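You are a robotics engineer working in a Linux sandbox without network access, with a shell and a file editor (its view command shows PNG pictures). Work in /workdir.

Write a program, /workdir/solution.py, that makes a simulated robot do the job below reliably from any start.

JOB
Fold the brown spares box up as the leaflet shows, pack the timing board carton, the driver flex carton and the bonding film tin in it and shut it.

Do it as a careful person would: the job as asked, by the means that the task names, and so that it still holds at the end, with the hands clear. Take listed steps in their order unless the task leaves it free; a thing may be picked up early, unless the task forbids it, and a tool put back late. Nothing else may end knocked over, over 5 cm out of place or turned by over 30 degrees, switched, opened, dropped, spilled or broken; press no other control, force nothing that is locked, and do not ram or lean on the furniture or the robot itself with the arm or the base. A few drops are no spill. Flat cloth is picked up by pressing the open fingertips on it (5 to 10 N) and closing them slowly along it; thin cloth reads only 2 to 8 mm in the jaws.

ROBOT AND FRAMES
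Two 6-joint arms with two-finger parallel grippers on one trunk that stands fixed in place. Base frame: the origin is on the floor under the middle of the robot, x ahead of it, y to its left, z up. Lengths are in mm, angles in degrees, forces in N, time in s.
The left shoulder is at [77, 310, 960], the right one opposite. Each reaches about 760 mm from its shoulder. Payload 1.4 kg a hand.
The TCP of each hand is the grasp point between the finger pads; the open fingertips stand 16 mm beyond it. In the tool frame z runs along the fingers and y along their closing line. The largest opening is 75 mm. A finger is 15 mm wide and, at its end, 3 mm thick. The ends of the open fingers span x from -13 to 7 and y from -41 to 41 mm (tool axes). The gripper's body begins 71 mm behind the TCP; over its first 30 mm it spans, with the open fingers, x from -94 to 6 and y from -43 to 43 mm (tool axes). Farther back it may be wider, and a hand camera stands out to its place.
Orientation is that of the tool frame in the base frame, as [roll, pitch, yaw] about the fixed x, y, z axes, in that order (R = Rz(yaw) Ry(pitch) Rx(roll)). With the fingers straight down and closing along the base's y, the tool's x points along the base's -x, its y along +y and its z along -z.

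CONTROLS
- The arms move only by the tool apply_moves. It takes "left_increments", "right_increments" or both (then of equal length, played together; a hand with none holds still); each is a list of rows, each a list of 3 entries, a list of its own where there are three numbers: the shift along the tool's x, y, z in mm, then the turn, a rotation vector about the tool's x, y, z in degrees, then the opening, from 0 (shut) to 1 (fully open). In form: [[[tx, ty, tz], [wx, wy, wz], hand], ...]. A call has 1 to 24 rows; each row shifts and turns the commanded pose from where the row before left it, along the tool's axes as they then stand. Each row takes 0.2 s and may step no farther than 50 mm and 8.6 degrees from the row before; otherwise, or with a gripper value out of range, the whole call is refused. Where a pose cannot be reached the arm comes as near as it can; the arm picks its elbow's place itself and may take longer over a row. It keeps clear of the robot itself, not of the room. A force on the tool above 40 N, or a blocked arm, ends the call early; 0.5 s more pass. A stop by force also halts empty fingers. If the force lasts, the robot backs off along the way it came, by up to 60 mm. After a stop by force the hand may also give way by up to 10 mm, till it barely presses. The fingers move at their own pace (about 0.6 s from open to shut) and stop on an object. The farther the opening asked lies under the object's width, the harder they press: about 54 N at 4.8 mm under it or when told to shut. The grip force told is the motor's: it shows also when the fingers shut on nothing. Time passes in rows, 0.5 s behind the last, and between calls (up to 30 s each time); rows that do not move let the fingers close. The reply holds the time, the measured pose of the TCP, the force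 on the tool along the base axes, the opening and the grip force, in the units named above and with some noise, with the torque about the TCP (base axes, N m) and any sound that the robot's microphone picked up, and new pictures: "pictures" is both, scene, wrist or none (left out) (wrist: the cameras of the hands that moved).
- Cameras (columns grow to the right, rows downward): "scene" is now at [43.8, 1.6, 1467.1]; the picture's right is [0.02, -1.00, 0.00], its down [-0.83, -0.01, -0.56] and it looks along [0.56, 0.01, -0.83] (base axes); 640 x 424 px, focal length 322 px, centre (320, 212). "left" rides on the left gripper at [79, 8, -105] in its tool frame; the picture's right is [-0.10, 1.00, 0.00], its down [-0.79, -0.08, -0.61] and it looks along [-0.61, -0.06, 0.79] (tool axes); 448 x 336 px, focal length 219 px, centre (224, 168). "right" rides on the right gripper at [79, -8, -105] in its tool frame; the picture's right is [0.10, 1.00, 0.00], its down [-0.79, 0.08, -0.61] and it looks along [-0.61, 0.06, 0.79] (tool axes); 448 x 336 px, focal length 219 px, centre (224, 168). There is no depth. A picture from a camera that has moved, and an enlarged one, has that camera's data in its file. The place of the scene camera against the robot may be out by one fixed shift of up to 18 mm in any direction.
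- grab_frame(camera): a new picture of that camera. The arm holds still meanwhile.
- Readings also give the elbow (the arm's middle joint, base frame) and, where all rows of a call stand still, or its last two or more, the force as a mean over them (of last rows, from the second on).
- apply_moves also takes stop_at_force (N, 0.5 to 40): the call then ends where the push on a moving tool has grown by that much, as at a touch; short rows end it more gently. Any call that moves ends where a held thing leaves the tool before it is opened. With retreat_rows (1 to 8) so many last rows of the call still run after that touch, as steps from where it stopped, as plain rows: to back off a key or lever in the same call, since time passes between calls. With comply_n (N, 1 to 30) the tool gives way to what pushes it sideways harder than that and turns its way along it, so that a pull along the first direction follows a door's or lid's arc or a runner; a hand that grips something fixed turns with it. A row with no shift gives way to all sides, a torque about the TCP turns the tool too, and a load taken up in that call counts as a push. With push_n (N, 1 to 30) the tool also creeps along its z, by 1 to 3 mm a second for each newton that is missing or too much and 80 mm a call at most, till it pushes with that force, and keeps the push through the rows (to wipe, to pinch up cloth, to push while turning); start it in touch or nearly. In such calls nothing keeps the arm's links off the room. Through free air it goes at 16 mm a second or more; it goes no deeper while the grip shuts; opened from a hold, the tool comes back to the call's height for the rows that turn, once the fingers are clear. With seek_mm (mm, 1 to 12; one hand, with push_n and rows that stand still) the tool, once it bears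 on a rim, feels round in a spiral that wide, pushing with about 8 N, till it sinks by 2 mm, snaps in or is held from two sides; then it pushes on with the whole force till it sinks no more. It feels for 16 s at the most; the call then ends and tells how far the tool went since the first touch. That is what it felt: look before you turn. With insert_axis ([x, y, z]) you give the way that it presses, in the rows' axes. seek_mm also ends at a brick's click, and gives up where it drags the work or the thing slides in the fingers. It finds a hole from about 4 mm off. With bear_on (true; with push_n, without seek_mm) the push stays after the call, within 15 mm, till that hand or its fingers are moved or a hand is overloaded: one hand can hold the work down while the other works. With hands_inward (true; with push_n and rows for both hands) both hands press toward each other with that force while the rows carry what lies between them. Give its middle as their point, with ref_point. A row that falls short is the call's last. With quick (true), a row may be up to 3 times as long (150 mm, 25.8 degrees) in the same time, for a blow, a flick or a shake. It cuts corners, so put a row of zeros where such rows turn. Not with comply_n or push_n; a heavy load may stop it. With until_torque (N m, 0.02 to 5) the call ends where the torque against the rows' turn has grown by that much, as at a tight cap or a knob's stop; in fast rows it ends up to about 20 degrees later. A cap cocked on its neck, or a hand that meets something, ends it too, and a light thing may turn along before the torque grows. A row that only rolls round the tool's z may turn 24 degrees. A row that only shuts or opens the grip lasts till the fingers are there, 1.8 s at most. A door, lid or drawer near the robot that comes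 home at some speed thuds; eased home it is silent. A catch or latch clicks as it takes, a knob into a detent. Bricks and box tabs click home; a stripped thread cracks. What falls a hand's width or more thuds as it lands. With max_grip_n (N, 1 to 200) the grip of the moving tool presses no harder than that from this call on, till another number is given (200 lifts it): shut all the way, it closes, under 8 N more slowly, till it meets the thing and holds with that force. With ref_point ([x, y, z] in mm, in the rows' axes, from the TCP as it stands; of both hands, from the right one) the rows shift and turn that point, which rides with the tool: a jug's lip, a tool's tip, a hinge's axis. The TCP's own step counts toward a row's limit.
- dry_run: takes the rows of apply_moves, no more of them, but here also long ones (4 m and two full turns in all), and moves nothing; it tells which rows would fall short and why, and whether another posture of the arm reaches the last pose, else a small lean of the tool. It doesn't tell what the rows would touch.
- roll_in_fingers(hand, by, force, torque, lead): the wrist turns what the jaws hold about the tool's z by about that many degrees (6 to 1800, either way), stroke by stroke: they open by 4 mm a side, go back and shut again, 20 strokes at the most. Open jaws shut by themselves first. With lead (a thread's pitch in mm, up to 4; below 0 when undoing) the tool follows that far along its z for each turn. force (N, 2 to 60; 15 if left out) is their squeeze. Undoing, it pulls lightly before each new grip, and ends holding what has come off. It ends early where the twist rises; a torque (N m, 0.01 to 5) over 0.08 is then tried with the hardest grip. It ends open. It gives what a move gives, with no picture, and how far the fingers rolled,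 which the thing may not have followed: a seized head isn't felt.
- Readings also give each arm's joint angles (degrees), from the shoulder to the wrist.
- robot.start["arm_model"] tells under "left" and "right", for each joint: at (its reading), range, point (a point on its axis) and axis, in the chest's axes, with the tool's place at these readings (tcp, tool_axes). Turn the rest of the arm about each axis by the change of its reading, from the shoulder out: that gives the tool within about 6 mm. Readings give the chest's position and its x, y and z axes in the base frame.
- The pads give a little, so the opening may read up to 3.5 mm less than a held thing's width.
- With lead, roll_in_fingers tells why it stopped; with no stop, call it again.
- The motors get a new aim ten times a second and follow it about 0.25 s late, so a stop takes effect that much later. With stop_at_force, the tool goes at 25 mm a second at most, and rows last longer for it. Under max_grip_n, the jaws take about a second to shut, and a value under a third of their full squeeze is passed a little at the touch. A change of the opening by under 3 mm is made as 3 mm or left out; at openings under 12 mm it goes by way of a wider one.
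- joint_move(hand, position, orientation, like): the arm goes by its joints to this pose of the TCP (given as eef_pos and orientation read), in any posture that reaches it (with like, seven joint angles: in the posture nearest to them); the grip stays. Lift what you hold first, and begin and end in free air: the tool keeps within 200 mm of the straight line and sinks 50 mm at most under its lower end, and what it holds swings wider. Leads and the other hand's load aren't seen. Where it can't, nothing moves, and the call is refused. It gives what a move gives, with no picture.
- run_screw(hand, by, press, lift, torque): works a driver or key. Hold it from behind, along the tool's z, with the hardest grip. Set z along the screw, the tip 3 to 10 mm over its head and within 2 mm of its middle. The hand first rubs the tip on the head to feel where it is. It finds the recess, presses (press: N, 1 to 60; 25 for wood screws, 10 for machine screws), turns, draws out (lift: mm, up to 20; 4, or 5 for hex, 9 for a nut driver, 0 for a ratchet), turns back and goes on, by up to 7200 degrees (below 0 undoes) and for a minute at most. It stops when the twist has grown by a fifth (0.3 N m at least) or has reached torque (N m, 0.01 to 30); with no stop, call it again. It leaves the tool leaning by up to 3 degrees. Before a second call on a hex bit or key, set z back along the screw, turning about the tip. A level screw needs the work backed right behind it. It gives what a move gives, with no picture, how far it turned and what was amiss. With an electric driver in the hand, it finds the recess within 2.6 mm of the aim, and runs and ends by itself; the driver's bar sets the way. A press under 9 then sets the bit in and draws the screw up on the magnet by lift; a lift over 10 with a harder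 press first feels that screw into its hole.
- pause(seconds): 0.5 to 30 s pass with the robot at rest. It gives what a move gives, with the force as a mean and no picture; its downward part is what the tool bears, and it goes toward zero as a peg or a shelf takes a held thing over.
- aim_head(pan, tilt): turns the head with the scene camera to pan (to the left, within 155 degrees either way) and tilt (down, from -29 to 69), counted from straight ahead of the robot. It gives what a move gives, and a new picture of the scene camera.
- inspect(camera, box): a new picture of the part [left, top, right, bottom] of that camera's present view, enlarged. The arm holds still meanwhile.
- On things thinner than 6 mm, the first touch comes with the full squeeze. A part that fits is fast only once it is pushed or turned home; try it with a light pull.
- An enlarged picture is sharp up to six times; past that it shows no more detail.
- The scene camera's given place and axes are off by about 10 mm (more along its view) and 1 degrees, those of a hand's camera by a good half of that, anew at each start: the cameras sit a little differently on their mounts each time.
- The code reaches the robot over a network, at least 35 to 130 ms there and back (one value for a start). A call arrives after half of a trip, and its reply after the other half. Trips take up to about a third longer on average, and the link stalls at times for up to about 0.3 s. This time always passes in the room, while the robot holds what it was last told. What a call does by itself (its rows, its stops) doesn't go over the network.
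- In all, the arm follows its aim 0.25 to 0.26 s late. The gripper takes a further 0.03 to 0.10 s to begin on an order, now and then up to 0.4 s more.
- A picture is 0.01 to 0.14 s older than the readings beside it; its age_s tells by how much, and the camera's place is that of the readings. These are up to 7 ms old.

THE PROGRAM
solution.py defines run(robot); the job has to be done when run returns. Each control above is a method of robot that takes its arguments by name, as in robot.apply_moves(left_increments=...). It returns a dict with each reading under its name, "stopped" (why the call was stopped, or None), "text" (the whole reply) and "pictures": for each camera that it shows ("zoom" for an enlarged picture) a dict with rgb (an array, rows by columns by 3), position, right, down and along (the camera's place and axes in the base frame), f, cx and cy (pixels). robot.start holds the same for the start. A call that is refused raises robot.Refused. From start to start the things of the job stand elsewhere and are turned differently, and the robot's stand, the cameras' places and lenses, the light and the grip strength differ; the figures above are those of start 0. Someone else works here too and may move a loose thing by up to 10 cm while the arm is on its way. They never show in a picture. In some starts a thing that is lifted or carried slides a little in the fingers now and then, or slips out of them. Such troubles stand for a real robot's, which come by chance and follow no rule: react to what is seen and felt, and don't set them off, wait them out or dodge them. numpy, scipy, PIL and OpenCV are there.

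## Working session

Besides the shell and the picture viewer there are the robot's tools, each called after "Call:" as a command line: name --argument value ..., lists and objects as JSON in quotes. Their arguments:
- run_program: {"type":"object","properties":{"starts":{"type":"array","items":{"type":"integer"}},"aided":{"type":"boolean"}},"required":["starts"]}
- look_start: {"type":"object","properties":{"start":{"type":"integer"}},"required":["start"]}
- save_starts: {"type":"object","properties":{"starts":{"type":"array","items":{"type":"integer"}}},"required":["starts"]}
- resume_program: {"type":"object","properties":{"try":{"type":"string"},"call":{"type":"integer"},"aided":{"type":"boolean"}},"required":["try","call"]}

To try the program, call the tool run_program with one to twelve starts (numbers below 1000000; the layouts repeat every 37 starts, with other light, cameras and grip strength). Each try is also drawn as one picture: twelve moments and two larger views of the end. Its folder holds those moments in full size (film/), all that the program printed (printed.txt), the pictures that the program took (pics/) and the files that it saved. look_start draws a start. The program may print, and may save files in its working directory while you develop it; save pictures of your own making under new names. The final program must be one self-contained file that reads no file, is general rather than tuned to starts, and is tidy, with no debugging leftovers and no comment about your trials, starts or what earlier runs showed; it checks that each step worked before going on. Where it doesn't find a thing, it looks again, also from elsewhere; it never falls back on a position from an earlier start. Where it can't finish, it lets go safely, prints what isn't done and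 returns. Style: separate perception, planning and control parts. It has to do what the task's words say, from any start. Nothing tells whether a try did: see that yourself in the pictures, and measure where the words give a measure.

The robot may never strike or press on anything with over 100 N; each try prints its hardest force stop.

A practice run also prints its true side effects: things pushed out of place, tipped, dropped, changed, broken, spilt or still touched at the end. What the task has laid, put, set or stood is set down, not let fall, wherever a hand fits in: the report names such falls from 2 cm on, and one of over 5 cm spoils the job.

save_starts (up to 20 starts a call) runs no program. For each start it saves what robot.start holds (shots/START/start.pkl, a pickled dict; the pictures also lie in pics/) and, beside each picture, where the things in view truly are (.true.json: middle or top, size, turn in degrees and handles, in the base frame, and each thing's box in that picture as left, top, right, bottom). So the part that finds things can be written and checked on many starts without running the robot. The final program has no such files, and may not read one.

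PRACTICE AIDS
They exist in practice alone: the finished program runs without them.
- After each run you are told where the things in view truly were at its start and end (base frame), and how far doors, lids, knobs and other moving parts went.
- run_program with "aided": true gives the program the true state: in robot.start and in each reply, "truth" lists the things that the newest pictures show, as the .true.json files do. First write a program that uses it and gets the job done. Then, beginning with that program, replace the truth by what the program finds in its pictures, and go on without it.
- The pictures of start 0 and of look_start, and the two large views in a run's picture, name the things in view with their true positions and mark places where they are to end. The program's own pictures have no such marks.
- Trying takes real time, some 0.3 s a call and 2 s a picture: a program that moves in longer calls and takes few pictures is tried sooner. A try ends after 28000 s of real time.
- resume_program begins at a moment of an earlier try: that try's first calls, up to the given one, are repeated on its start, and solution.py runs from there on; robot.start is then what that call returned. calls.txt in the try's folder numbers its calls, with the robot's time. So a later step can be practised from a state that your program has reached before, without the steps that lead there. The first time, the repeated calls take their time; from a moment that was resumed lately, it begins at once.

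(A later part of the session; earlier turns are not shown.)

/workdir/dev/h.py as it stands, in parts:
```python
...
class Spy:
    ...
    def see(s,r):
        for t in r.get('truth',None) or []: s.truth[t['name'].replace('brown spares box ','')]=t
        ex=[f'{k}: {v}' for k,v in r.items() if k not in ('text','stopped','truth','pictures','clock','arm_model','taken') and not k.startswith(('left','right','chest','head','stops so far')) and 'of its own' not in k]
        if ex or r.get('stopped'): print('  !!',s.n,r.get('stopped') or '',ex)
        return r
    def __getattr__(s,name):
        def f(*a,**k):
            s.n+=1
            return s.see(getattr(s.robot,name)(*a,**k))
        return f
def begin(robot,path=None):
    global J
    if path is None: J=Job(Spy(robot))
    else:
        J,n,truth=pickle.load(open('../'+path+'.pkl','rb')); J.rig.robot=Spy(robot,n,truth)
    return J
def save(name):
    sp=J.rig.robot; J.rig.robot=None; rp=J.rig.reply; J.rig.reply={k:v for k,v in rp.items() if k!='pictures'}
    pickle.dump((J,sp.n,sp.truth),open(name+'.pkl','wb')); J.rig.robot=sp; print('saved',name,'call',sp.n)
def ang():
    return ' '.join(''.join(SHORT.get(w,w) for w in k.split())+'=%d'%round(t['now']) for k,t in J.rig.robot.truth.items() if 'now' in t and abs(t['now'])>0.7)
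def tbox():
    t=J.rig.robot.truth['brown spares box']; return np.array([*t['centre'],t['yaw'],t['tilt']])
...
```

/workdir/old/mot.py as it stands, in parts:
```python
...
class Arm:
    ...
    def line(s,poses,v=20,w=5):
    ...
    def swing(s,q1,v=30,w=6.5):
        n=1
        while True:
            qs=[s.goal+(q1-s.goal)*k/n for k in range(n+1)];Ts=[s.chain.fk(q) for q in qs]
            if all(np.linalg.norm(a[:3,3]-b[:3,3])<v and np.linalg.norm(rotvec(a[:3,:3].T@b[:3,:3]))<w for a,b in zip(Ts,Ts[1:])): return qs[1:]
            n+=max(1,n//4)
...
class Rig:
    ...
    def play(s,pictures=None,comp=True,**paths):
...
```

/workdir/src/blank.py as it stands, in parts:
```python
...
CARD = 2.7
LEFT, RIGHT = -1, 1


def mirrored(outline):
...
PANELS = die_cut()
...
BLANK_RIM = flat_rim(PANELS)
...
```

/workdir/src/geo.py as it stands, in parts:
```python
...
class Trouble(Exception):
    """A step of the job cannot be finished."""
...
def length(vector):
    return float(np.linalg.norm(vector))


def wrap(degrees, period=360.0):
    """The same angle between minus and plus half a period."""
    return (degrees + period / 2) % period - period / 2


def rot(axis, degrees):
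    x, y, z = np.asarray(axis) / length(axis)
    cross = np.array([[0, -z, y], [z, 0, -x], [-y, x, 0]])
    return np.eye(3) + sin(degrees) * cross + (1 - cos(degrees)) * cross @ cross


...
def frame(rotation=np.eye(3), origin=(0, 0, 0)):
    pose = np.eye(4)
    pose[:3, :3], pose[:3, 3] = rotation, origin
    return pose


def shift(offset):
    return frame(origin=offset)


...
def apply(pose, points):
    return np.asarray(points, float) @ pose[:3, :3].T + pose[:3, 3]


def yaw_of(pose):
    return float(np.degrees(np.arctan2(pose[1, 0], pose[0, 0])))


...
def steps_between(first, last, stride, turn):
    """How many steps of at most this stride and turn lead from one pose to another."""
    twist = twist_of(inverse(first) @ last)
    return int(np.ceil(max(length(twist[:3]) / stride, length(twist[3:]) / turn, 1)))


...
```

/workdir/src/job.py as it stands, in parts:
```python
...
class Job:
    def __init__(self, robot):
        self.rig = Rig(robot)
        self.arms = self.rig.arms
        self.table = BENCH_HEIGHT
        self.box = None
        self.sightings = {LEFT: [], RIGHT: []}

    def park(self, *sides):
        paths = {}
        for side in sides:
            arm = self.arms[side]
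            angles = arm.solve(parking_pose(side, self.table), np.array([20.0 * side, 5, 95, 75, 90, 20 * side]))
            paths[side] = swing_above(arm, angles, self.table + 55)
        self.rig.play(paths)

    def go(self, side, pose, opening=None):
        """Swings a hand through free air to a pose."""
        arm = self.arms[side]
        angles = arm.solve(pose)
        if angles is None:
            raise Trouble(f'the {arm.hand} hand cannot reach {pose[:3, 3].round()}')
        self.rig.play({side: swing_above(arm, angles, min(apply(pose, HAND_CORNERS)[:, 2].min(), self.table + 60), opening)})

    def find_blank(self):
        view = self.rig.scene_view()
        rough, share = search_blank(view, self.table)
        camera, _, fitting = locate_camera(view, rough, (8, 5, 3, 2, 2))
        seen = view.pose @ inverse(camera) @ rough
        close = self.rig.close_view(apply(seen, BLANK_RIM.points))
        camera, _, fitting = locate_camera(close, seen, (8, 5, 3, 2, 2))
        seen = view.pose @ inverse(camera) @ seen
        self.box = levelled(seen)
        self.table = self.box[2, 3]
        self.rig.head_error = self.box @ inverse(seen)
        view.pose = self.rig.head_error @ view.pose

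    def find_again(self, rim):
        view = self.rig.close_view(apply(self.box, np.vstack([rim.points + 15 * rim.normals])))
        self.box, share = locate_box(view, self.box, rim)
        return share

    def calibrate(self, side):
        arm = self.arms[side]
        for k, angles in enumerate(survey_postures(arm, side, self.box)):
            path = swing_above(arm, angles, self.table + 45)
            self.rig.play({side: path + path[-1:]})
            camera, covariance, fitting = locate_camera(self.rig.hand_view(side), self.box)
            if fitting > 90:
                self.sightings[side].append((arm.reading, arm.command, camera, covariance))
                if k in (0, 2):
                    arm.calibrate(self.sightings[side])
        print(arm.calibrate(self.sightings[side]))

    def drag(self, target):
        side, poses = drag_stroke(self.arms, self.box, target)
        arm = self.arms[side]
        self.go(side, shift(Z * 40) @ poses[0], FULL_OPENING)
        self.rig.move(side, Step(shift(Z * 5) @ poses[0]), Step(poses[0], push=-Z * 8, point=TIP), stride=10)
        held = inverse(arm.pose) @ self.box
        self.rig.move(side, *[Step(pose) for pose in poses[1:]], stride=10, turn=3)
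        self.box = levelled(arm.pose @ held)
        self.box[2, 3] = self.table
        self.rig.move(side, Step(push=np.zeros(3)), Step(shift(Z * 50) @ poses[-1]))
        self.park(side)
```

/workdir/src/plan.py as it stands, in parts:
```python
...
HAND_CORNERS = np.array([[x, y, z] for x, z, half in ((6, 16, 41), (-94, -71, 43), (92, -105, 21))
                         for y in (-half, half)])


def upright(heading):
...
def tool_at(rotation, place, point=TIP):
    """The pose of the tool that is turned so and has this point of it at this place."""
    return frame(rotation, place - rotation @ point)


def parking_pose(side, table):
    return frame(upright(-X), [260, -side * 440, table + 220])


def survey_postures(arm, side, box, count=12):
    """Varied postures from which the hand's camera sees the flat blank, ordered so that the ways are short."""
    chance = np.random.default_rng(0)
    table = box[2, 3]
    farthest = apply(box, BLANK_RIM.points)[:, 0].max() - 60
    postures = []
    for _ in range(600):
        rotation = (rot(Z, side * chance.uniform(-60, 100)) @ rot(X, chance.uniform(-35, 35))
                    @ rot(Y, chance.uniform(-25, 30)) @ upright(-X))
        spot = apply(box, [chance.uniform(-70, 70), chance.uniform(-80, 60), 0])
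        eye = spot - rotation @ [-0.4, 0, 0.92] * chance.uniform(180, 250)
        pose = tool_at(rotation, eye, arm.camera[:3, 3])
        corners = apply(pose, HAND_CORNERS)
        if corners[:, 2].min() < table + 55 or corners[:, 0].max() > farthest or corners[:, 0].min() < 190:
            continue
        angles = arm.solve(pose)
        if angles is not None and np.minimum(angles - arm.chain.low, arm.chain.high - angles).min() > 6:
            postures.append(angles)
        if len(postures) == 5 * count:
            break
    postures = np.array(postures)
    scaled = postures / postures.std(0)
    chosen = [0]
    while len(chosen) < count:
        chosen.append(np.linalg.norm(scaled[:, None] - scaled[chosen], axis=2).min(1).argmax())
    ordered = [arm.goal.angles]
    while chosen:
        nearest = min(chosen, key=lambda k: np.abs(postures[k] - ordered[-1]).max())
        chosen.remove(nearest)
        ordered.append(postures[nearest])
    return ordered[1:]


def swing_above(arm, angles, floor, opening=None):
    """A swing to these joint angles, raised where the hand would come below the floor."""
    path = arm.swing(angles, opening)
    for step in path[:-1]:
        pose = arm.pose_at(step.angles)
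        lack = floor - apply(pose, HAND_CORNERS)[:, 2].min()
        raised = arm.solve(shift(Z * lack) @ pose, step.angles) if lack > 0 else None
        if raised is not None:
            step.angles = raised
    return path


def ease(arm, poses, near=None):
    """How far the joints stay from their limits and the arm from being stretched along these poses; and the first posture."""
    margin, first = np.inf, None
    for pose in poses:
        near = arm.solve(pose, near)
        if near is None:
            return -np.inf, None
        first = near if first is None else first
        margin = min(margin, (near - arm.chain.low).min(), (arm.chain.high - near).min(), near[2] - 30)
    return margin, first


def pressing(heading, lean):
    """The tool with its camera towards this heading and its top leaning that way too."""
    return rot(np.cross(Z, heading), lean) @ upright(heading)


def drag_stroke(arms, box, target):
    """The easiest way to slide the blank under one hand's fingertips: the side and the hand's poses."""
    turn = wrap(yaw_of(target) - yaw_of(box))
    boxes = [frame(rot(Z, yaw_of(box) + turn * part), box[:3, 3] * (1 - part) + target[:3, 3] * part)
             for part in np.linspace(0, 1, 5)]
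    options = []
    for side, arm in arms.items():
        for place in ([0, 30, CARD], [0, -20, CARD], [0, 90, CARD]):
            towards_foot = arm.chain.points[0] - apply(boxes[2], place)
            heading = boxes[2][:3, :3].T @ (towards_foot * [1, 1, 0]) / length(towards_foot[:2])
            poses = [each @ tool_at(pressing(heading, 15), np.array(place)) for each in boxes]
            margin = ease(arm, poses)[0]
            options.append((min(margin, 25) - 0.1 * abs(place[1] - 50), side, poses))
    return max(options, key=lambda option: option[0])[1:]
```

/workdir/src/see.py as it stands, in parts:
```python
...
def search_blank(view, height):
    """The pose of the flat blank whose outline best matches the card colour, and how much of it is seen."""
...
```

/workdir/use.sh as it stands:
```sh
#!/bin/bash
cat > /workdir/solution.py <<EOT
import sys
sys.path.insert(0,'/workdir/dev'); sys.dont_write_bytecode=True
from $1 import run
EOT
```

Call:
resume_program --try "runs/021_start12" --call 62 --aided true

```text
start 12: the program ran to its end; ended at 137 s after 20 calls; force stops 0; side effects: spares is still touched; picture: runs/022_start12/film.png
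truly, at the start (base frame, mm): brown spares box middle [407.0, 56.0, 741.0], turned -94.0 degrees; timing board carton middle [461.0, 271.0, 749.0], turned -92.0 degrees; brown spares box inside top [408.0, 56.0, 743.0], turned -94.0 degrees; driver flex carton middle [341.0, -255.0, 749.0], turned -70.0 degrees; bonding film tin middle [511.0, -257.0, 749.0], turned -98.0 degrees; brown spares box front wall middle [315.0, 63.0, 741.0], turned to -0.0 degrees (shut 90.0, open 0.0); brown spares box wall top middle [289.0, 65.0, 741.0], turned to -0.0 degrees (shut 90.0, open 0.0); brown spares box inner wall middle [264.0, 66.0, 741.0], turned to 0.0 degrees (shut 90.0, open 0.0); brown spares box left front ear middle [321.0, 172.0, 741.0], turned to -0.0 degrees (shut 90.0, open 0.0); brown spares box left side middle [415.0, 165.0, 741.0], turned to 0.0 degrees (shut 90.0, open 0.0); brown spares box right front ear middle [304.0, -46.0, 741.0], turned to -0.0 degrees (shut 90.0, open 0.0); brown spares box right side middle [398.0, -53.0, 741.0], turned to 0.0 degrees (shut 90.0, open 0.0); brown spares box back wall middle [498.0, 49.0, 741.0], turned to -0.0 degrees (shut 90.0, open 0.0); brown spares box left back ear middle [506.0, 158.0, 741.0], turned to 0.0 degrees (shut 90.0, open 0.0); brown spares box right back ear middle [489.0, -60.0, 741.0], turned to 0.0 degrees (shut 90.0, open 0.0); brown spares box lid middle [584.0, 43.0, 741.0], turned to 0.0 degrees (shut 90.0, open 0.0)
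truly, at the end (base frame, mm): brown spares box middle [395.0, 26.0, 741.0], turned -95.0 degrees; timing board carton middle [461.0, 271.0, 749.0], turned -92.0 degrees; brown spares box inside top [397.0, 26.0, 743.0], turned -95.0 degrees; driver flex carton middle [341.0, -255.0, 749.0], turned -70.0 degrees; bonding film tin middle [511.0, -257.0, 749.0], turned -98.0 degrees; brown spares box back wall middle [486.0, 18.0, 741.0], turned to 0.0 degrees (shut 90.0, open 0.0); brown spares box left side middle [405.0, 135.0, 742.0], turned to 0.4 degrees (shut 90.0, open 0.0); brown spares box right side middle [385.0, -82.0, 742.0], turned to 0.5 degrees (shut 90.0, open 0.0); brown spares box front wall middle [304.0, 35.0, 742.0], turned to 0.1 degrees (shut 90.0, open 0.0); brown spares box left back ear middle [496.0, 126.0, 742.0], turned to 0.3 degrees (shut 90.0, open 0.0); brown spares box right back ear middle [475.0, -91.0, 742.0], turned to 0.5 degrees (shut 90.0, open 0.0); brown spares box wall top middle [278.0, 37.0, 742.0], turned to -0.0 degrees (shut 90.0, open 0.0); brown spares box lid middle [572.0, 9.0, 742.0], turned to -0.0 degrees (shut 90.0, open 0.0); brown spares box left front ear middle [312.0, 144.0, 742.0], turned to 0.2 degrees (shut 90.0, open 0.0); brown spares box right front ear middle [291.0, -73.0, 742.0], turned to 0.3 degrees (shut 90.0, open 0.0); brown spares box inner wall middle [253.0, 40.0, 742.0], turned to -0.0 degrees (shut 90.0, open 0.0)
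truly, parts that move: brown spares box front wall turns from 90 (shut) to 0 (open) degrees: -0 at the start, -0 to 0.3 on the way, 0.1 at the end; brown spares box wall top turns from 90 (shut) to 0 (open) degrees: -0 at the start, -0 to -0 on the way, -0 at the end; brown spares box inner wall turns from 90 (shut) to 0 (open) degrees: 0 at the start, 0 to 0 on the way, -0 at the end; brown spares box left front ear turns from 90 (shut) to 0 (open) degrees: -0 at the start, -0 to 0.2 on the way, 0.2 at the end; brown spares box left side turns from 90 (shut) to 0 (open) degrees: 0 at the start, 0 to 0.4 on the way, 0.4 at the end; brown spares box right front ear turns from 90 (shut) to 0 (open) degrees: -0 at the start, -0 to 0.3 on the way, 0.3 at the end; brown spares box right side turns from 90 (shut) to 0 (open) degrees: 0 at the start, 0 to 0.5 on the way, 0.5 at the end; brown spares box back wall turns from 90 (shut) to 0 (open) degrees: -0 at the start, -0 to 0.2 on the way, 0 at the end
('press', 5) [-3.92 -1.75 -1.35] 176.7 [ 2.2 -1.5 -6.1] [ 0.03 -0.01  0.07] [394.  22. 741. -92.   0.]
10 [ 1.89 -0.87 -1.48] -173.1 [ 0.6 -0.3 -3.4] [ 0.13  0.03 -0.05] [394.  22. 741. -92.   0.]
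20 [ 8.2   1.17 -0.94] -163.1 [-3.2  1.9 -4.2] [ 0.18  0.07 -0.11] [394.  22. 741. -92.   0.]
0 [-2.41 -0.49 -1.37] 177.9 [ 0.9 -0.5 -2.8] [0.06 0.02 0.05] [394.  22. 741. -93.   0.]
('y', -40) [ -2.04 -40.82  -1.76] 177.1 [ 3.4 -4.3 -4.5] [ 0.12 -0.04  0.02] [394. -13. 741. -93.   0.]
('y', 0) [ 0.5   2.42 -1.45] 177.3 [-2.7  3.7 -3.2] [-0.15  0.01  0.03] [394.  25. 741. -93.   0.]
('press', 15) [ 1.37  3.1  -0.76] 177.4 [ -1.1  -0.2 -15.5] [ 0.02 -0.04  0.21] [394.  25. 741. -93.   0.]
10 [-2.48  1.65 -0.58] -174.8 [  1.6  -1.6 -11.3] [-0.39 -0.09 -0.15] [394.  25. 741. -93.   0.]
20 [-8.76  0.08 -0.61] -165.1 [  0.8  -0.2 -14.3] [-0.49 -0.22 -0.12] [394.  25. 741. -93.   0.]
0 [-1.27  2.1  -0.06] -179.9 [ -0.7  -1.4 -17.2] [-0.36 -0.06  0.3 ] [394.  25. 741. -93.   0.]
('y', -40) [ -2.45 -44.02  -0.26] 177.1 [  2.3  -7.4 -15.2] [ 0.63 -0.01 -0.05] [395. -19. 741. -95.   0.]
('y', 0) [2.49 5.79 0.17] 177.1 [ -1.8   6.7 -13.6] [-0.43  0.02  0.03] [397.  29. 741. -95.   0.]
('press', 8) [2.85 5.83 0.96] 177.2 [-1.3 -1.4 -8.7] [-0.3   0.01 -0.07] [397.  29. 741. -95.   0.]
10 [-4.46  6.73  0.89] -173.3 [  3.2  -4.5 -11.3] [-0.45 -0.03 -0.09] [397.  29. 741. -95.   0.]
20 [-10.53   6.2    1.52] -164.1 [  3.4  -2.7 -12.1] [-0.41 -0.13 -0.08] [397.  29. 741. -95.   0.]
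0 [1.93 5.1  0.95] 178.4 [-1.5  0.1 -4.9] [-0.12 -0.03  0.08] [397.  29. 741. -95.   0.]
('y', -40) [  0.72 -40.71   0.8 ] 176.9 [ 0.7 -4.7 -6.4] [ 0.13 -0.02  0.02] [398. -13. 741. -95.   0.]
('y', 0) [-0.24  3.32  1.24] 176.9 [-0.3  2.7 -6.7] [-0.2  -0.03 -0.02] [395.  26. 741. -95.   0.]
```

```bash
cd /workdir/src
python3 - <<'E'
s=open('plan.py').read()
i=s.index('def drag_stroke')
s=s[:i]+'''def slid(box, target, part):
    """The blank's pose this part of the way to the target, turning about its middle."""
    rotation = rot(Z, yaw_of(box) + wrap(yaw_of(target) - yaw_of(box)) * part)
    middle = apply(box, BLANK_MIDDLE) * (1 - part) + apply(target, BLANK_MIDDLE) * part
    return frame(rotation, middle - rotation @ BLANK_MIDDLE)


def drag_stroke(arms, boxes, table_edge):
    """For each hand, the fingertip's poses that slide the blank through the box poses; None if there are none."""
    spots = [np.r_[panel.outline.mean(0), CARD] for name, panel in PANELS.items() if name not in ('base', 'top')]
    tracks = [np.array([apply(box, spot) for box in boxes]) for spot in spots]
    choices = {}
    for side, arm in arms.items():
        choices[side] = []
        for track in tracks:
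            towards_foot = (arm.chain.points[0] - track.mean(0)) * [1, 1, 0]
            rotation = pressing(towards_foot / length(towards_foot), 20)
            poses = [tool_at(rotation, place) for place in track]
            if track[:, 0].min() > max(table_edge + 20, 260) and (side * track[:, 1]).max() < 40:
                margin = ease(arm, poses)[0]
                if margin > 3:
                    choices[side].append((min(margin, 15), track, poses))
    best, stroke = 0, None
    for left_margin, left_track, left_poses in choices[LEFT]:
        for right_margin, right_track, right_poses in choices[RIGHT]:
            gap = (left_track - right_track)[:, 1].min()
            score = min(gap, 220) + 3 * min(left_margin, right_margin)
            if gap > 140 and score > best:
                best, stroke = score, {LEFT: left_poses, RIGHT: right_poses}
    return stroke
'''
open('plan.py','w').write(s)
s=open('blank.py').read()
s=s.replace("LEFT, RIGHT = -1, 1\n","LEFT, RIGHT = -1, 1\nBLANK_MIDDLE = np.array([0, 56.0, 0])\n")
open('blank.py','w').write(s)
s=open('ctl.py').read()
s=s.replace('''    def settle(self''','''    def move_both(self, steps, stride=20.0, turn=5.0):
        """Moves the hands through their steps, given by side, so that they reach each step together."""
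        paths = {side: [] for side in steps}
        for together in zip(*steps.values()):
            legs = [self.arms[side].line([step], stride, turn, last=(paths[side] or [None])[-1])
                    for side, step in zip(steps, together)]
            count = max(map(len, legs))
            for side, step in zip(steps, together):
                paths[side] += self.arms[side].line([step], last=(paths[side] or [None])[-1], least=count)
        self.play(paths)

    def settle(self''')
s=s.replace("rise=4.0, last=None):","rise=4.0, last=None, least=1):").replace("count = steps_between(start, end, stride, turn)\n","count = max(least, steps_between(start, end, stride, turn))\n")
open('ctl.py','w').write(s)
s=open('job.py').read()
i=s.index('    def drag(self')
s=s[:i]+'''    def drag(self, target):
        """Slides the blank to the target under a fingertip of each hand."""
        boxes = [slid(self.box, target, part) for part in np.linspace(0, 1, 7)]
        stroke = drag_stroke(self.arms, boxes, self.table_edge)
        self.go({side: shift(Z * 35) @ poses[0] for side, poses in stroke.items()}, 0)
        steps = {}
        for side, poses in stroke.items():
            steps[side] = [Step(shift(Z * 5) @ poses[0], point=TIP), Step(poses[0], push=-Z * 7)]
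            for first, last in zip(poses, poses[1:]):
                way = last[:3, 3] - first[:3, 3]
                steps[side].append(Step(last, push=7 * (0.45 * way / max(length(way), 1.0) - Z)))
            steps[side] += [Step(push=-Z * 2), Step(shift(Z * 50) @ poses[-1], push=np.zeros(3))]
        self.rig.move_both(steps, stride=12)
        self.box = target
'''
i=s.index('    def go(self'); k=s.index('    def find_blank')
s=s[:i]+'''    def go(self, poses, opening=None):
        """Swings hands through free air to their poses, given by side."""
        paths = {}
        for side, pose in poses.items():
            arm = self.arms[side]
            angles = arm.solve(pose)
            if angles is None:
                raise Trouble(f'the {arm.hand} hand cannot reach {pose[:3, 3].round()}')
            floor = min(apply(pose, HAND_CORNERS)[:, 2].min(), self.table + 70)
            paths[side] = swing_above(arm, angles, floor, opening)
        self.rig.play(paths)

'''+s[k:]
s=s.replace("        self.box = None\n","        self.box = None\n        self.table_edge = 250.0\n")
open('job.py','w').write(s)
E
cd ../dev; cat > e10.py <<'E'
from h import *
def run(robot):
    j=begin(robot,'021_start12/std'); g=j.rig; j.table_edge=255
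    for yaw in (-65,-90,-90):
        j.drag(frame(rot(Z,yaw),[395,0,j.table])); j.park(LEFT,RIGHT); print(j.find_again(BLANK_RIM),j.box[:3,3],yaw_of(j.box),tbox())
    save('std')
E
cd ..; ./use.sh e10
```

```text
(no output)
```

Call:
resume_program --try "runs/021_start12" --call 62 --aided true

```text
start 12: the program crashed; ended at 125 s after 9 calls; force stops 1, the hardest at 42 N; side effects: sp flexes is still touched; picture: runs/023_start12/film.png
truly, at the start (base frame, mm): brown spares box middle [407.0, 56.0, 741.0], turned -94.0 degrees; timing board carton middle [461.0, 271.0, 749.0], turned -92.0 degrees; brown spares box inside top [408.0, 56.0, 743.0], turned -94.0 degrees; driver flex carton middle [341.0, -255.0, 749.0], turned -70.0 degrees; bonding film tin middle [511.0, -257.0, 749.0], turned -98.0 degrees; brown spares box front wall middle [315.0, 63.0, 741.0], turned to -0.0 degrees (shut 90.0, open 0.0); brown spares box wall top middle [289.0, 65.0, 741.0], turned to -0.0 degrees (shut 90.0, open 0.0); brown spares box inner wall middle [264.0, 66.0, 741.0], turned to 0.0 degrees (shut 90.0, open 0.0); brown spares box left front ear middle [321.0, 172.0, 741.0], turned to -0.0 degrees (shut 90.0, open 0.0); brown spares box left side middle [415.0, 165.0, 741.0], turned to 0.0 degrees (shut 90.0, open 0.0); brown spares box right front ear middle [304.0, -46.0, 741.0], turned to -0.0 degrees (shut 90.0, open 0.0); brown spares box right side middle [398.0, -53.0, 741.0], turned to 0.0 degrees (shut 90.0, open 0.0); brown spares box back wall middle [498.0, 49.0, 741.0], turned to -0.0 degrees (shut 90.0, open 0.0); brown spares box left back ear middle [506.0, 158.0, 741.0], turned to 0.0 degrees (shut 90.0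, open 0.0); brown spares box right back ear middle [489.0, -60.0, 741.0], turned to 0.0 degrees (shut 90.0, open 0.0); brown spares box lid middle [584.0, 43.0, 741.0], turned to 0.0 degrees (shut 90.0, open 0.0)
truly, at the end (base frame, mm): brown spares box middle [383.0, -8.0, 742.0], turned -74.0 degrees; timing board carton middle [461.0, 271.0, 749.0], turned -92.0 degrees; brown spares box inside top [385.0, -7.0, 743.0], turned -74.0 degrees; driver flex carton middle [334.0, -229.0, 749.0], turned -58.0 degrees; bonding film tin middle [511.0, -257.0, 749.0], turned -98.0 degrees; brown spares box left side middle [353.0, 97.0, 742.0], turned to -0.0 degrees (shut 90.0, open 0.0); brown spares box left back ear middle [441.0, 122.0, 742.0], turned to 0.1 degrees (shut 90.0, open 0.0); brown spares box right front ear middle [323.0, -138.0, 742.0], turned to 0.0 degrees (shut 90.0, open 0.0); brown spares box left front ear middle [262.0, 71.0, 742.0], turned to 0.1 degrees (shut 90.0, open 0.0); brown spares box right side middle [414.0, -112.0, 742.0], turned to -0.2 degrees (shut 90.0, open 0.0); brown spares box left lid wing middle [530.0, 138.0, 742.0], turned to 0.0 degrees (shut 90.0, open 0.0); brown spares box back wall middle [471.0, 18.0, 742.0], turned to -0.0 degrees (shut 90.0, open 0.0); brown spares box wall top middle [270.0, -40.0, 742.0], turned to -0.0 degrees (shut 90.0, open 0.0); brown spares box inner wall middle [246.0, -47.0, 742.0], turned to -0.0 degrees (shut 90.0, open 0.0); brown spares box front wall middle [295.0, -33.0, 742.0], turned to 0.0 degrees (shut 90.0, open 0.0); brown spares box right back ear middle [501.0, -87.0, 742.0], turned to 0.2 degrees (shut 90.0, open 0.0)
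truly, parts that move: brown spares box front wall turns from 90 (shut) to 0 (open) degrees: -0 at the start, -0 to -0 on the way, 0 at the end; brown spares box wall top turns from 90 (shut) to 0 (open) degrees: -0 at the start, -0 to -0 on the way, -0 at the end; brown spares box inner wall turns from 90 (shut) to 0 (open) degrees: 0 at the start, 0 to 0 on the way, -0 at the end; brown spares box left front ear turns from 90 (shut) to 0 (open) degrees: -0 at the start, -0 to 0.1 on the way, 0.1 at the end; brown spares box left side turns from 90 (shut) to 0 (open) degrees: 0 at the start, -0.1 to 0.2 on the way, -0 at the end; brown spares box right front ear turns from 90 (shut) to 0 (open) degrees: -0 at the start, -0.1 to 0.1 on the way, 0 at the end; brown spares box right side turns from 90 (shut) to 0 (open) degrees: 0 at the start, -0.2 to 0.2 on the way, -0.2 at the end; brown spares box back wall turns from 90 (shut) to 0 (open) degrees: -0 at the start, -0 to -0 on the way, -0 at the end
0.9400544959128065 [400.9  10.1 749.7] -71.52082287932171 [386.   7. 742. -71.   0.]
0.04904632152588556 [397.4   5.4 749.7] -86.04155056253322 [383.  -8. 742. -74.   0.]
  !! 71 stopped in row 13 (right hand): the force on the tool passed its limit at 42 N (the readings are from after the stop); the commanded pose is now the measured one ['stopped in row 13 (right hand): the force on the tool passed its limit at 42 N (the readings are from after the stop); the commanded pose is now the measured one']
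Traceback (most recent call last):
  File "/workdir/dev/e10.py", line 5, in run
    j.drag(frame(rot(Z,yaw),[395,0,j.table])); j.park(LEFT,RIGHT); print(j.find_again(BLANK_RIM),j.box[:3,3],yaw_of(j.box),tbox())
    ~~~~~~^^^^^^^^^^^^^^^^^^^^^^^^^^^^^^^^^^^
  File "/workdir/src/job.py", line 77, in drag
    self.go({side: shift(Z * 35) @ poses[0] for side, poses in stroke.items()}, 0)
    ~~~~~~~^^^^^^^^^^^^^^^^^^^^^^^^^^^^^^^^^^^^^^^^^^^^^^^^^^^^^^^^^^^^^^^^^^^^^^^
  File "/workdir/src/job.py", line 41, in go
    self.rig.play(paths)
    ~~~~~~~~~~~~~^^^^^^^
  File "/workdir/src/ctl.py", line 272, in play
    raise Trouble('a move was stopped: ' + reply['stopped'])
geo.Trouble: a move was stopped: stopped in row 13 (right hand): the force on the tool passed its limit at 42 N (the readings are from after the stop); the commanded pose is now the measured one
```

View /workdir/runs/023_start12/film.png

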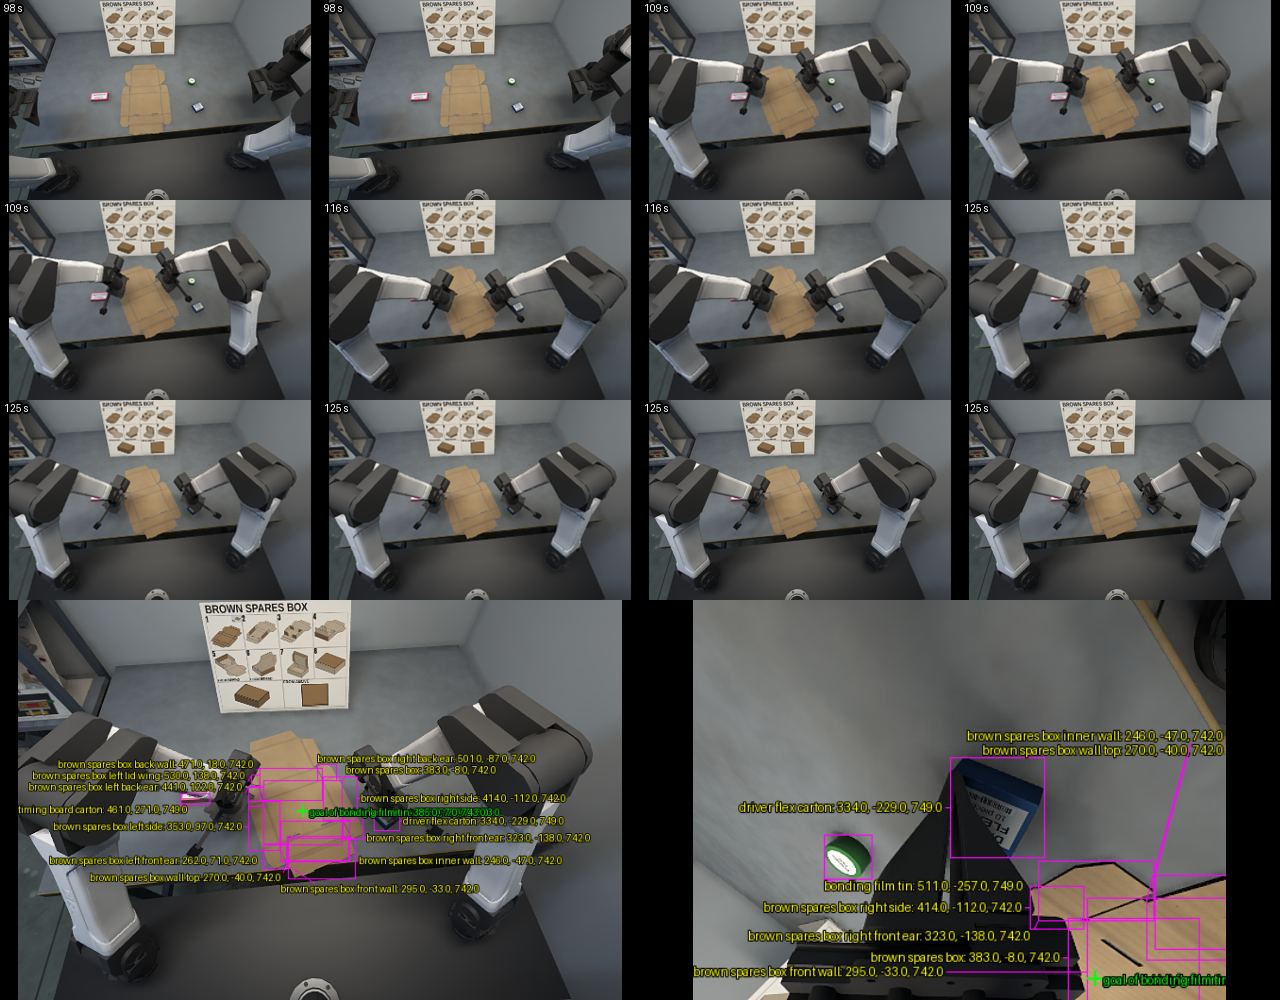

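```bash
cd /workdir/src
python3 - <<'E'
s=open('plan.py').read()
s=s.replace("""    spots = [np.r_[panel.outline.mean(0), CARD] for name, panel in PANELS.items() if name not in ('base', 'top')]
""","""    spots = [[side * x, y, CARD] for x, y in DRAG_SPOTS for side in (LEFT, RIGHT)]
""")
s=s.replace("""                         for y in (-half, half)])
""","""                         for y in (-half, half)])
DRAG_SPOTS = [(68, -149), (110, -98), (110, 92), (105, 168), (105, 208), (54, 264)]    # near corners of panels
""")
i=s.index('def swing_above'); k=s.index('def ease')
s=s[:i]+'''def clear_of(pose, floor):
    """The pose, raised if need be till all of the hand is above the floor."""
    return shift(Z * max(0.0, floor - apply(pose, HAND_CORNERS)[:, 2].min())) @ pose


def transit(arm, pose, floor, opening=None, near=None):
    """A path that rises above the floor, swings over to above the pose and comes straight down to it."""
    path = arm.line([Step(clear_of(arm.aim, floor), push=np.zeros(3))], stride=25)
    above = arm.solve(clear_of(pose, floor), near)
    if above is None:
        raise Trouble(f'the {arm.hand} hand cannot reach {pose[:3, 3].round()}')
    first = path[-1]
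    count = int(np.abs(above - first.angles).max() / 6) + 1
    for k in range(1, count + 1):
        angles = first.angles + (above - first.angles) * k / count
        raised = arm.solve(clear_of(arm.pose_at(angles), floor), angles)
        path.append(first.towards(Step(opening=opening), 1, angles if raised is None else raised))
    return path + arm.line([Step(pose)], stride=25, last=path[-1])


'''+s[k:]
s=s.replace("def survey_postures(arm","def survey_poses(arm").replace("corners[:, 2].min() < table + 55","corners[:, 2].min() < table + 75")
s=s.replace("    return ordered[1:]\n","    return [arm.pose_at(angles) for angles in ordered[1:]]\n")
open('plan.py','w').write(s)
s=open('ctl.py').read()
i=s.index('    def swing(self'); k=s.index('    def command_for')
s=s[:i]+s[k:]
open('ctl.py','w').write(s)
s=open('job.py').read()
i=s.index('    def park(self'); k=s.index('    def find_blank')
s=s[:i]+'''    def go(self, poses, opening=None, height=90):
        """Takes hands through free air, at this height over the table or more, to their poses, given by side."""
        self.rig.play({side: transit(self.arms[side], pose, self.table + height, opening)
                       for side, pose in poses.items()})

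    def park(self, *sides, height=90):
        self.go({side: parking_pose(side, self.table) for side in sides}, height=height)

'''+s[k:]
s=s.replace('''        for k, angles in enumerate(survey_postures(arm, side, self.box)):
            path = swing_above(arm, angles, self.table + 45)
            self.rig.play({side: path + path[-1:]})
''','''        for k, pose in enumerate(survey_poses(arm, side, self.box)):
            self.go({side: pose}, height=70)
''')
s=s.replace("shift(Z * 35) @ poses[0]","shift(Z * 25) @ poses[0]").replace("Step(shift(Z * 50) @ poses[-1]","Step(shift(Z * 20) @ poses[-1]")
s=s.replace('''    def calibrate(self''','''    def find_blank_again(self):
        self.box, _ = search_blank(self.rig.scene_view(), self.table)
        return self.find_again(BLANK_RIM)

    def calibrate(self''')
open('job.py','w').write(s)
E
cd ../dev; sed -i 's/j.find_again(BLANK_RIM)/j.find_blank_again()/' e10.py; cd ..
```

```text
(no output)
```

Call:
resume_program --try "runs/021_start12" --call 62 --aided true

```text
start 12: the program crashed; ended at 134 s after 13 calls; force stops 1, the hardest at 42 N; side effects: spares left side is still touched; picture: runs/024_start12/film.png
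truly, at the start (base frame, mm): brown spares box middle [407.0, 56.0, 741.0], turned -94.0 degrees; timing board carton middle [461.0, 271.0, 749.0], turned -92.0 degrees; brown spares box inside top [408.0, 56.0, 743.0], turned -94.0 degrees; driver flex carton middle [341.0, -255.0, 749.0], turned -70.0 degrees; bonding film tin middle [511.0, -257.0, 749.0], turned -98.0 degrees; brown spares box front wall middle [315.0, 63.0, 741.0], turned to -0.0 degrees (shut 90.0, open 0.0); brown spares box wall top middle [289.0, 65.0, 741.0], turned to -0.0 degrees (shut 90.0, open 0.0); brown spares box inner wall middle [264.0, 66.0, 741.0], turned to 0.0 degrees (shut 90.0, open 0.0); brown spares box left front ear middle [321.0, 172.0, 741.0], turned to -0.0 degrees (shut 90.0, open 0.0); brown spares box left side middle [415.0, 165.0, 741.0], turned to 0.0 degrees (shut 90.0, open 0.0); brown spares box right front ear middle [304.0, -46.0, 741.0], turned to -0.0 degrees (shut 90.0, open 0.0); brown spares box right side middle [398.0, -53.0, 741.0], turned to 0.0 degrees (shut 90.0, open 0.0); brown spares box back wall middle [498.0, 49.0, 741.0], turned to -0.0 degrees (shut 90.0, open 0.0); brown spares box left back ear middle [506.0, 158.0, 741.0], turned to 0.0 degrees (shut 90.0, open 0.0); brown spares box right back ear middle [489.0, -60.0, 741.0], turned to 0.0 degrees (shut 90.0, open 0.0); brown spares box lid middle [584.0, 43.0, 741.0], turned to 0.0 degrees (shut 90.0, open 0.0)
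truly, at the end (base frame, mm): brown spares box middle [386.0, 1.0, 742.0], turned -76.0 degrees; timing board carton middle [461.0, 271.0, 749.0], turned -92.0 degrees; brown spares box inside top [388.0, 2.0, 743.0], turned -76.0 degrees; driver flex carton middle [341.0, -255.0, 749.0], turned -70.0 degrees; bonding film tin middle [511.0, -257.0, 749.0], turned -98.0 degrees; brown spares box left back ear middle [447.0, 129.0, 742.0], turned to 1.3 degrees (shut 90.0, open 0.0); brown spares box right front ear middle [322.0, -128.0, 742.0], turned to -0.0 degrees (shut 90.0, open 0.0); brown spares box left side middle [359.0, 107.0, 742.0], turned to -0.4 degrees (shut 90.0, open 0.0); brown spares box left lid wing middle [537.0, 142.0, 742.0], turned to -0.0 degrees (shut 90.0, open 0.0); brown spares box right side middle [413.0, -105.0, 742.0], turned to 0.0 degrees (shut 90.0, open 0.0); brown spares box back wall middle [475.0, 24.0, 742.0], turned to -0.0 degrees (shut 90.0, open 0.0); brown spares box wall top middle [272.0, -28.0, 742.0], turned to -0.0 degrees (shut 90.0, open 0.0); brown spares box inner wall middle [247.0, -34.0, 742.0], turned to -0.0 degrees (shut 90.0, open 0.0); brown spares box front wall middle [297.0, -22.0, 742.0], turned to 0.1 degrees (shut 90.0, open 0.0); brown spares box left front ear middle [268.0, 83.0, 742.0], turned to 0.1 degrees (shut 90.0, open 0.0); brown spares box lid middle [559.0, 45.0, 742.0], turned to 0.0 degrees (shut 90.0, open 0.0)
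truly, parts that move: brown spares box front wall turns from 90 (shut) to 0 (open) degrees: -0 at the start, -0 to 0.1 on the way, 0.1 at the end; brown spares box wall top turns from 90 (shut) to 0 (open) degrees: -0 at the start, -0 to -0 on the way, -0 at the end; brown spares box inner wall turns from 90 (shut) to 0 (open) degrees: 0 at the start, 0 to 0 on the way, -0 at the end; brown spares box left front ear turns from 90 (shut) to 0 (open) degrees: -0 at the start, -0 to 0.1 on the way, 0.1 at the end; brown spares box left side turns from 90 (shut) to 0 (open) degrees: 0 at the start, -0.4 to 0.2 on the way, -0.4 at the end; brown spares box right front ear turns from 90 (shut) to 0 (open) degrees: -0 at the start, -0.1 to -0 on the way, -0 at the end; brown spares box right side turns from 90 (shut) to 0 (open) degrees: 0 at the start, 0 to 0.2 on the way, 0 at the end; brown spares box back wall turns from 90 (shut) to 0 (open) degrees: -0 at the start, -0 to 0.1 on the way, -0 at the end
0.9318801089918256 [398.5   8.9 749.7] -69.12782653389219 [384.   6. 742. -68.   0.]
0.9400544959128065 [400.6   4.  749.7] -76.30068522302598 [386.   1. 742. -76.   0.]
  !! 75 stopped in row 4 (right hand): the force on the tool passed its limit at 42 N (the readings are from after the stop); the commanded pose is now the measured one ['stopped in row 4 (right hand): the force on the tool passed its limit at 42 N (the readings are from after the stop); the commanded pose is now the measured one']
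Traceback (most recent call last):
  File "/workdir/dev/e10.py", line 5, in run
    j.drag(frame(rot(Z,yaw),[395,0,j.table])); j.park(LEFT,RIGHT); print(j.find_blank_again(),j.box[:3,3],yaw_of(j.box),tbox())
    ~~~~~~^^^^^^^^^^^^^^^^^^^^^^^^^^^^^^^^^^^
  File "/workdir/src/job.py", line 76, in drag
    self.rig.move_both(steps, stride=12)
    ~~~~~~~~~~~~~~~~~~^^^^^^^^^^^^^^^^^^
  File "/workdir/src/ctl.py", line 279, in move_both
    self.play(paths)
    ~~~~~~~~~^^^^^^^
  File "/workdir/src/ctl.py", line 265, in play
    raise Trouble('a move was stopped: ' + reply['stopped'])
geo.Trouble: a move was stopped: stopped in row 4 (right hand): the force on the tool passed its limit at 42 N (the readings are from after the stop); the commanded pose is now the measured one
```

```bash
cd /workdir/dev; python3 - <<'E'
s=open('h.py').read()
s=s.replace('''            return s.see(getattr(s.robot,name)(*a,**k))''','''            r=s.see(getattr(s.robot,name)(*a,**k))
            if 'left_joint angles' in r:
                with open('log.txt','a') as f:
                    f.write(f"{s.n} {name} t={r['clock']} rows={len(k.get('left_increments',k.get('right_increments',[])))} {ang()}\\n")
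                    for side,arm in J.arms.items():
                        if arm.hand+'_increments' in k or name!='apply_moves':
                            q=joint_angles(r,arm.hand); f.write(f"    {arm.hand} q{q} strain{arm.command-q} F{-np.array(r[arm.hand+'_contact_force'])} w{r[arm.hand+'_grip_width']}\\n")
                with open('text.txt','a') as f: f.write(f"--- {s.n}\\n"+r['text'][:r['text'].find('truth')]+'\\n')
            return r''')
s=s.replace("'stops so far')) and","'stops so far','stopped')) and")
open('h.py','w').write(s)
E
```

```text
(no output)
```

Call:
resume_program --try "runs/021_start12" --call 62

```text
start 12: the program crashed; ended at 134 s after 13 calls; force stops 1, the hardest at 42 N; side effects: spares left side is still touched; picture: runs/025_start12/film.png
truly, at the start (base frame, mm): brown spares box middle [407.0, 56.0, 741.0], turned -94.0 degrees; timing board carton middle [461.0, 271.0, 749.0], turned -92.0 degrees; brown spares box inside top [408.0, 56.0, 743.0], turned -94.0 degrees; driver flex carton middle [341.0, -255.0, 749.0], turned -70.0 degrees; bonding film tin middle [511.0, -257.0, 749.0], turned -98.0 degrees; brown spares box front wall middle [315.0, 63.0, 741.0], turned to -0.0 degrees (shut 90.0, open 0.0); brown spares box wall top middle [289.0, 65.0, 741.0], turned to -0.0 degrees (shut 90.0, open 0.0); brown spares box inner wall middle [264.0, 66.0, 741.0], turned to 0.0 degrees (shut 90.0, open 0.0); brown spares box left front ear middle [321.0, 172.0, 741.0], turned to -0.0 degrees (shut 90.0, open 0.0); brown spares box left side middle [415.0, 165.0, 741.0], turned to 0.0 degrees (shut 90.0, open 0.0); brown spares box right front ear middle [304.0, -46.0, 741.0],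 turned to -0.0 degrees (shut 90.0, open 0.0); brown spares box right side middle [398.0, -53.0, 741.0], turned to 0.0 degrees (shut 90.0, open 0.0); brown spares box back wall middle [498.0, 49.0, 741.0], turned to -0.0 degrees (shut 90.0, open 0.0); brown spares box left back ear middle [506.0, 158.0, 741.0], turned to 0.0 degrees (shut 90.0, open 0.0); brown spares box right back ear middle [489.0, -60.0, 741.0], turned to 0.0 degrees (shut 90.0, open 0.0); brown spares box lid middle [584.0, 43.0, 741.0], turned to 0.0 degrees (shut 90.0, open 0.0)
truly, at the end (base frame, mm): brown spares box middle [387.0, -1.0, 742.0], turned -75.0 degrees; timing board carton middle [461.0, 271.0, 749.0], turned -92.0 degrees; brown spares box inside top [388.0, 0.0, 743.0], turned -75.0 degrees; driver flex carton middle [341.0, -255.0, 749.0], turned -70.0 degrees; bonding film tin middle [511.0, -257.0, 749.0], turned -98.0 degrees; brown spares box left back ear middle [447.0, 128.0, 742.0], turned to 1.3 degrees (shut 90.0, open 0.0); brown spares box right front ear middle [323.0, -130.0, 742.0], turned to 0.0 degrees (shut 90.0, open 0.0); brown spares box left side middle [359.0, 105.0, 742.0], turned to -0.4 degrees (shut 90.0, open 0.0); brown spares box left lid wing middle [536.0, 141.0, 742.0], turned to -0.0 degrees (shut 90.0, open 0.0); brown spares box right side middle [415.0, -106.0, 742.0], turned to 0.0 degrees (shut 90.0, open 0.0); brown spares box wall top middle [273.0, -31.0, 742.0], turned to -0.0 degrees (shut 90.0, open 0.0); brown spares box back wall middle [475.0, 23.0, 742.0], turned to -0.0 degrees (shut 90.0, open 0.0); brown spares box inner wall middle [248.0, -37.0, 742.0], turned to -0.0 degrees (shut 90.0, open 0.0); brown spares box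 front wall middle [298.0, -24.0, 742.0], turned to 0.0 degrees (shut 90.0, open 0.0); brown spares box left front ear middle [268.0, 81.0, 742.0], turned to 0.1 degrees (shut 90.0, open 0.0); brown spares box lid middle [559.0, 45.0, 742.0], turned to 0.0 degrees (shut 90.0, open 0.0)
truly, parts that move: brown spares box front wall turns from 90 (shut) to 0 (open) degrees: -0 at the start, -0 to -0 on the way, 0 at the end; brown spares box wall top turns from 90 (shut) to 0 (open) degrees: -0 at the start, -0 to -0 on the way, -0 at the end; brown spares box inner wall turns from 90 (shut) to 0 (open) degrees: 0 at the start, 0 to 0 on the way, -0 at the end; brown spares box left front ear turns from 90 (shut) to 0 (open) degrees: -0 at the start, -0 to 0.1 on the way, 0.1 at the end; brown spares box left side turns from 90 (shut) to 0 (open) degrees: 0 at the start, -0.4 to 0.2 on the way, -0.4 at the end; brown spares box right front ear turns from 90 (shut) to 0 (open) degrees: -0 at the start, -0.1 to -0 on the way, 0 at the end; brown spares box right side turns from 90 (shut) to 0 (open) degrees: 0 at the start, 0 to 0.2 on the way, 0 at the end; brown spares box back wall turns from 90 (shut) to 0 (open) degrees: -0 at the start, -0 to -0 on the way, -0 at the end
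0.9209809264305178 [398.2   8.1 749.7] -68.81474766596556 [394.  22. 742. -92.   0.]
0.9346049046321526 [401.1   2.4 749.7] -75.79981371661876 [394.  22. 742. -92.   0.]
  !! 75 stopped in row 3 (right hand): the force on the tool passed its limit at 42 N (the readings are from after the stop); the commanded pose is now the measured one []
Traceback (most recent call last):
  File "/workdir/dev/e10.py", line 5, in run
    j.drag(frame(rot(Z,yaw),[395,0,j.table])); j.park(LEFT,RIGHT); print(j.find_blank_again(),j.box[:3,3],yaw_of(j.box),tbox())
    ~~~~~~^^^^^^^^^^^^^^^^^^^^^^^^^^^^^^^^^^^
  File "/workdir/src/job.py", line 76, in drag
    self.rig.move_both(steps, stride=12)
    ~~~~~~~~~~~~~~~~~~^^^^^^^^^^^^^^^^^^
  File "/workdir/src/ctl.py", line 279, in move_both
    self.play(paths)
    ~~~~~~~~~^^^^^^^
  File "/workdir/src/ctl.py", line 265, in play
    raise Trouble('a move was stopped: ' + reply['stopped'])
geo.Trouble: a move was stopped: stopped in row 3 (right hand): the force on the tool passed its limit at 42 N (the readings are from after the stop); the commanded pose is now the measured one
```

```bash
cd /workdir; cat runs/025_start12/log.txt; head -40 runs/025_start12/text.txt
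```

```text
63 apply_moves t=104.0 rows=24 
    left q[19.8 60.3 53.4 47.6 90.7  0.6] strain[ 0.2  2.4  2.7 -4.2  0.5  0.3] F[ 0.4  0.3 -1.3] w0.0
    right q[26.6 42.5 92.6 22.3 87.4 -1. ] strain[ 0.3  0.8  0.1 -0.2  0.   0.4] F[-0.3  0.5 -1.2] w0.0
64 apply_moves t=104.8 rows=1 
    left q[19.8 61.8 55.6 44.1 90.7  0.6] strain[ 0.2  0.9  0.5 -0.7  0.5  0.3] F[ 1.5 -1.1 -1.7] w0.0
    right q[26.6 42.4 92.7 22.2 87.4 -1. ] strain[ 0.3  0.9  0.  -0.1  0.   0.4] F[-0.6 -0.  -0.4] w0.0
65 apply_moves t=109.5 rows=20 
    left q[17.4 42.1 94.7 25.1 89.5 -1.6] strain[-0.1 -1.2 -0.4  0.4 -0.2 -0.2] F[-1.3 -0.   0.4] w0.0
    right q[28.2 51.9 77.2 29.1 88.8  0.5] strain[-0.  -1.9 -0.1  0.2  0.2  0.2] F[0.8 0.1 1.1] w0.0
66 apply_moves t=114.6 rows=22 
    left q[-30.3  -0.5 109.5  73.   90.7 -31.5] strain[-0.1 -0.9  0.6  0.5  0.2 -0.5] F[-1.6 -0.3  0.5] w0.0
    right q[-33.7  -0.6 109.   69.5  88.7 -34.8] strain[-0.1 -0.8  0.9  0.1 -0.3 -0.5] F[-2.2  0.6 -0.1] w0.0
69 apply_moves t=119.9 rows=20 
    left q[ 23.3  32.6 110.3  18.7  89.2  -1.1] strain[ 0.3  1.3 -0.6  0.2  0.4  0.5] F[-0.5  0.3  0.1] w0.0
    right q[ 32.3  17.3 134.9   5.6  86.8  -3.1] strain[-0.1  0.4  0.4 -0.2 -0.3 -0.1] F[ 0.5  0.4 -1.1] w0.0
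70 apply_moves t=122.0 rows=14 
    left q[ 23.9  40.2 103.3  19.3  89.9  -0.5] strain[  1.2   1.8 -11.2   7.2   1.2   1.4] F[ 5.1 -2.4 -9.2] w0.0
    right q[ 35.2  19.1 139.9  -1.7  87.9  -0.7] strain[ 6.1 -7.2  1.7  5.1  2.8  6.2] F[-2.6  0.5 -6.9] w0.0
71 apply_moves t=127.1 rows=22 
    left q[-35.6   0.4 118.9  63.8  90.  -37.3] strain[ 5.2 -1.8 -8.8  9.7 -0.3  5.3] F[-1.4 -0.7 -0.7] w0.0
    right q[-30.9  10.8 103.9  69.   94.1 -33.2] strain[ -2.9 -12.2   5.1   0.6  -6.4  -2.1] F[ 0.4 -0.1  1.3] w0.0
74 apply_moves t=132.9 rows=22 
    left q[ 23.   36.2 111.3  14.9  88.4  -1.9] strain[ 1.1  1.6 -8.4  6.9  1.2  1.5] F[  4.3  -1.9 -14.7] w0.0
    right q[ 28.5  22.1 135.4   9.2  83.6  -7.9] strain[ 5.4 -6.2  2.5 -4.6  3.2  5.5] F[  3.1   2.1 -25.2] w0.0
75 apply_moves t=134.2 rows=14 
    left q[ 22.9  36.1 110.9  16.4  88.3  -1.9] strain[  2.2   5.9 -18.8  10.1   2.7   2.5] F[-0.7 -0.3 -1. ] w0.0
    right q[ 28.7  22.  135.1  11.4  83.7  -7.9] strain[ 12.5 -10.1   6.5  -8.1   6.6  12.5] F[ 0.9  1.6 -5.3] w0.0
--- 63
clock: 104.0
left_eef_pos: [562.3, 120.9, 805.8]
left_orientation: [179.5, 18.7, 160.9]
left_contact_force: [-0.4, -0.3, 1.3]
left_moment: [-0.01, 0.03, -0.03]
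left_grip_width: 0.0
left_grip_force: 46.2
left_joint angles: [19.8, 60.3, 0.0, 53.4, 47.6, 90.7, 0.6]
left_elbow: [295.1, 216.1, 1091.0]
right_eef_pos: [473.0, -85.3, 785.1]
right_orientation: [177.9, 22.7, -152.3]
right_contact_force: [0.3, -0.5, 1.2]
right_moment: [-0.03, 0.01, 0.04]
right_grip_width: 0.0
right_grip_force: 46.5
right_joint angles: [26.6, 42.5, 0.0, 92.6, 22.3, 87.4, -1.0]
right_elbow: [237.0, -211.0, 1155.1]
left joints allow a turn about the tool's z of: [120.0, -120.0]
right joints allow a turn about the tool's z of: [120.0, -120.0]
chest position: [-0.0, 0.1, 959.9]
chest axes: [[1.0, 0.0, 0.0], [0.0, 1.0, 0.0], [0.0, 0.0, 1.0]]
head pan, tilt: [-6.8, 61.0
--- 64
clock: 104.8
left_eef_pos: [561.3, 121.6, 783.6]
left_orientation: [179.5, 18.5, 160.9]
left_contact_force: [-1.5, 1.1, 1.7]
left_moment: [-0.01, 0.05, -0.04]
left_grip_width: 0.0
left_grip_force: 45.5
left_joint angles: [19.8, 61.8, 0.0, 55.6, 44.1, 90.7, 0.6]
left_elbow: [297.9, 214.9, 1085.0]
right_eef_pos: [472.8, -85.4, 784.9]
right_orientation: [177.9, 22.7, -152.3]
right_contact_force: [0.6, 0.0, 0.4]
right_moment: [-0.04, 0.02, -0.01]
right_grip_width: 0.0
right_grip_force: 45.9
right_joint angles: [26.6, 42.4, 0.0, 92.7, 22.2, 87.4, -1.0]
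```

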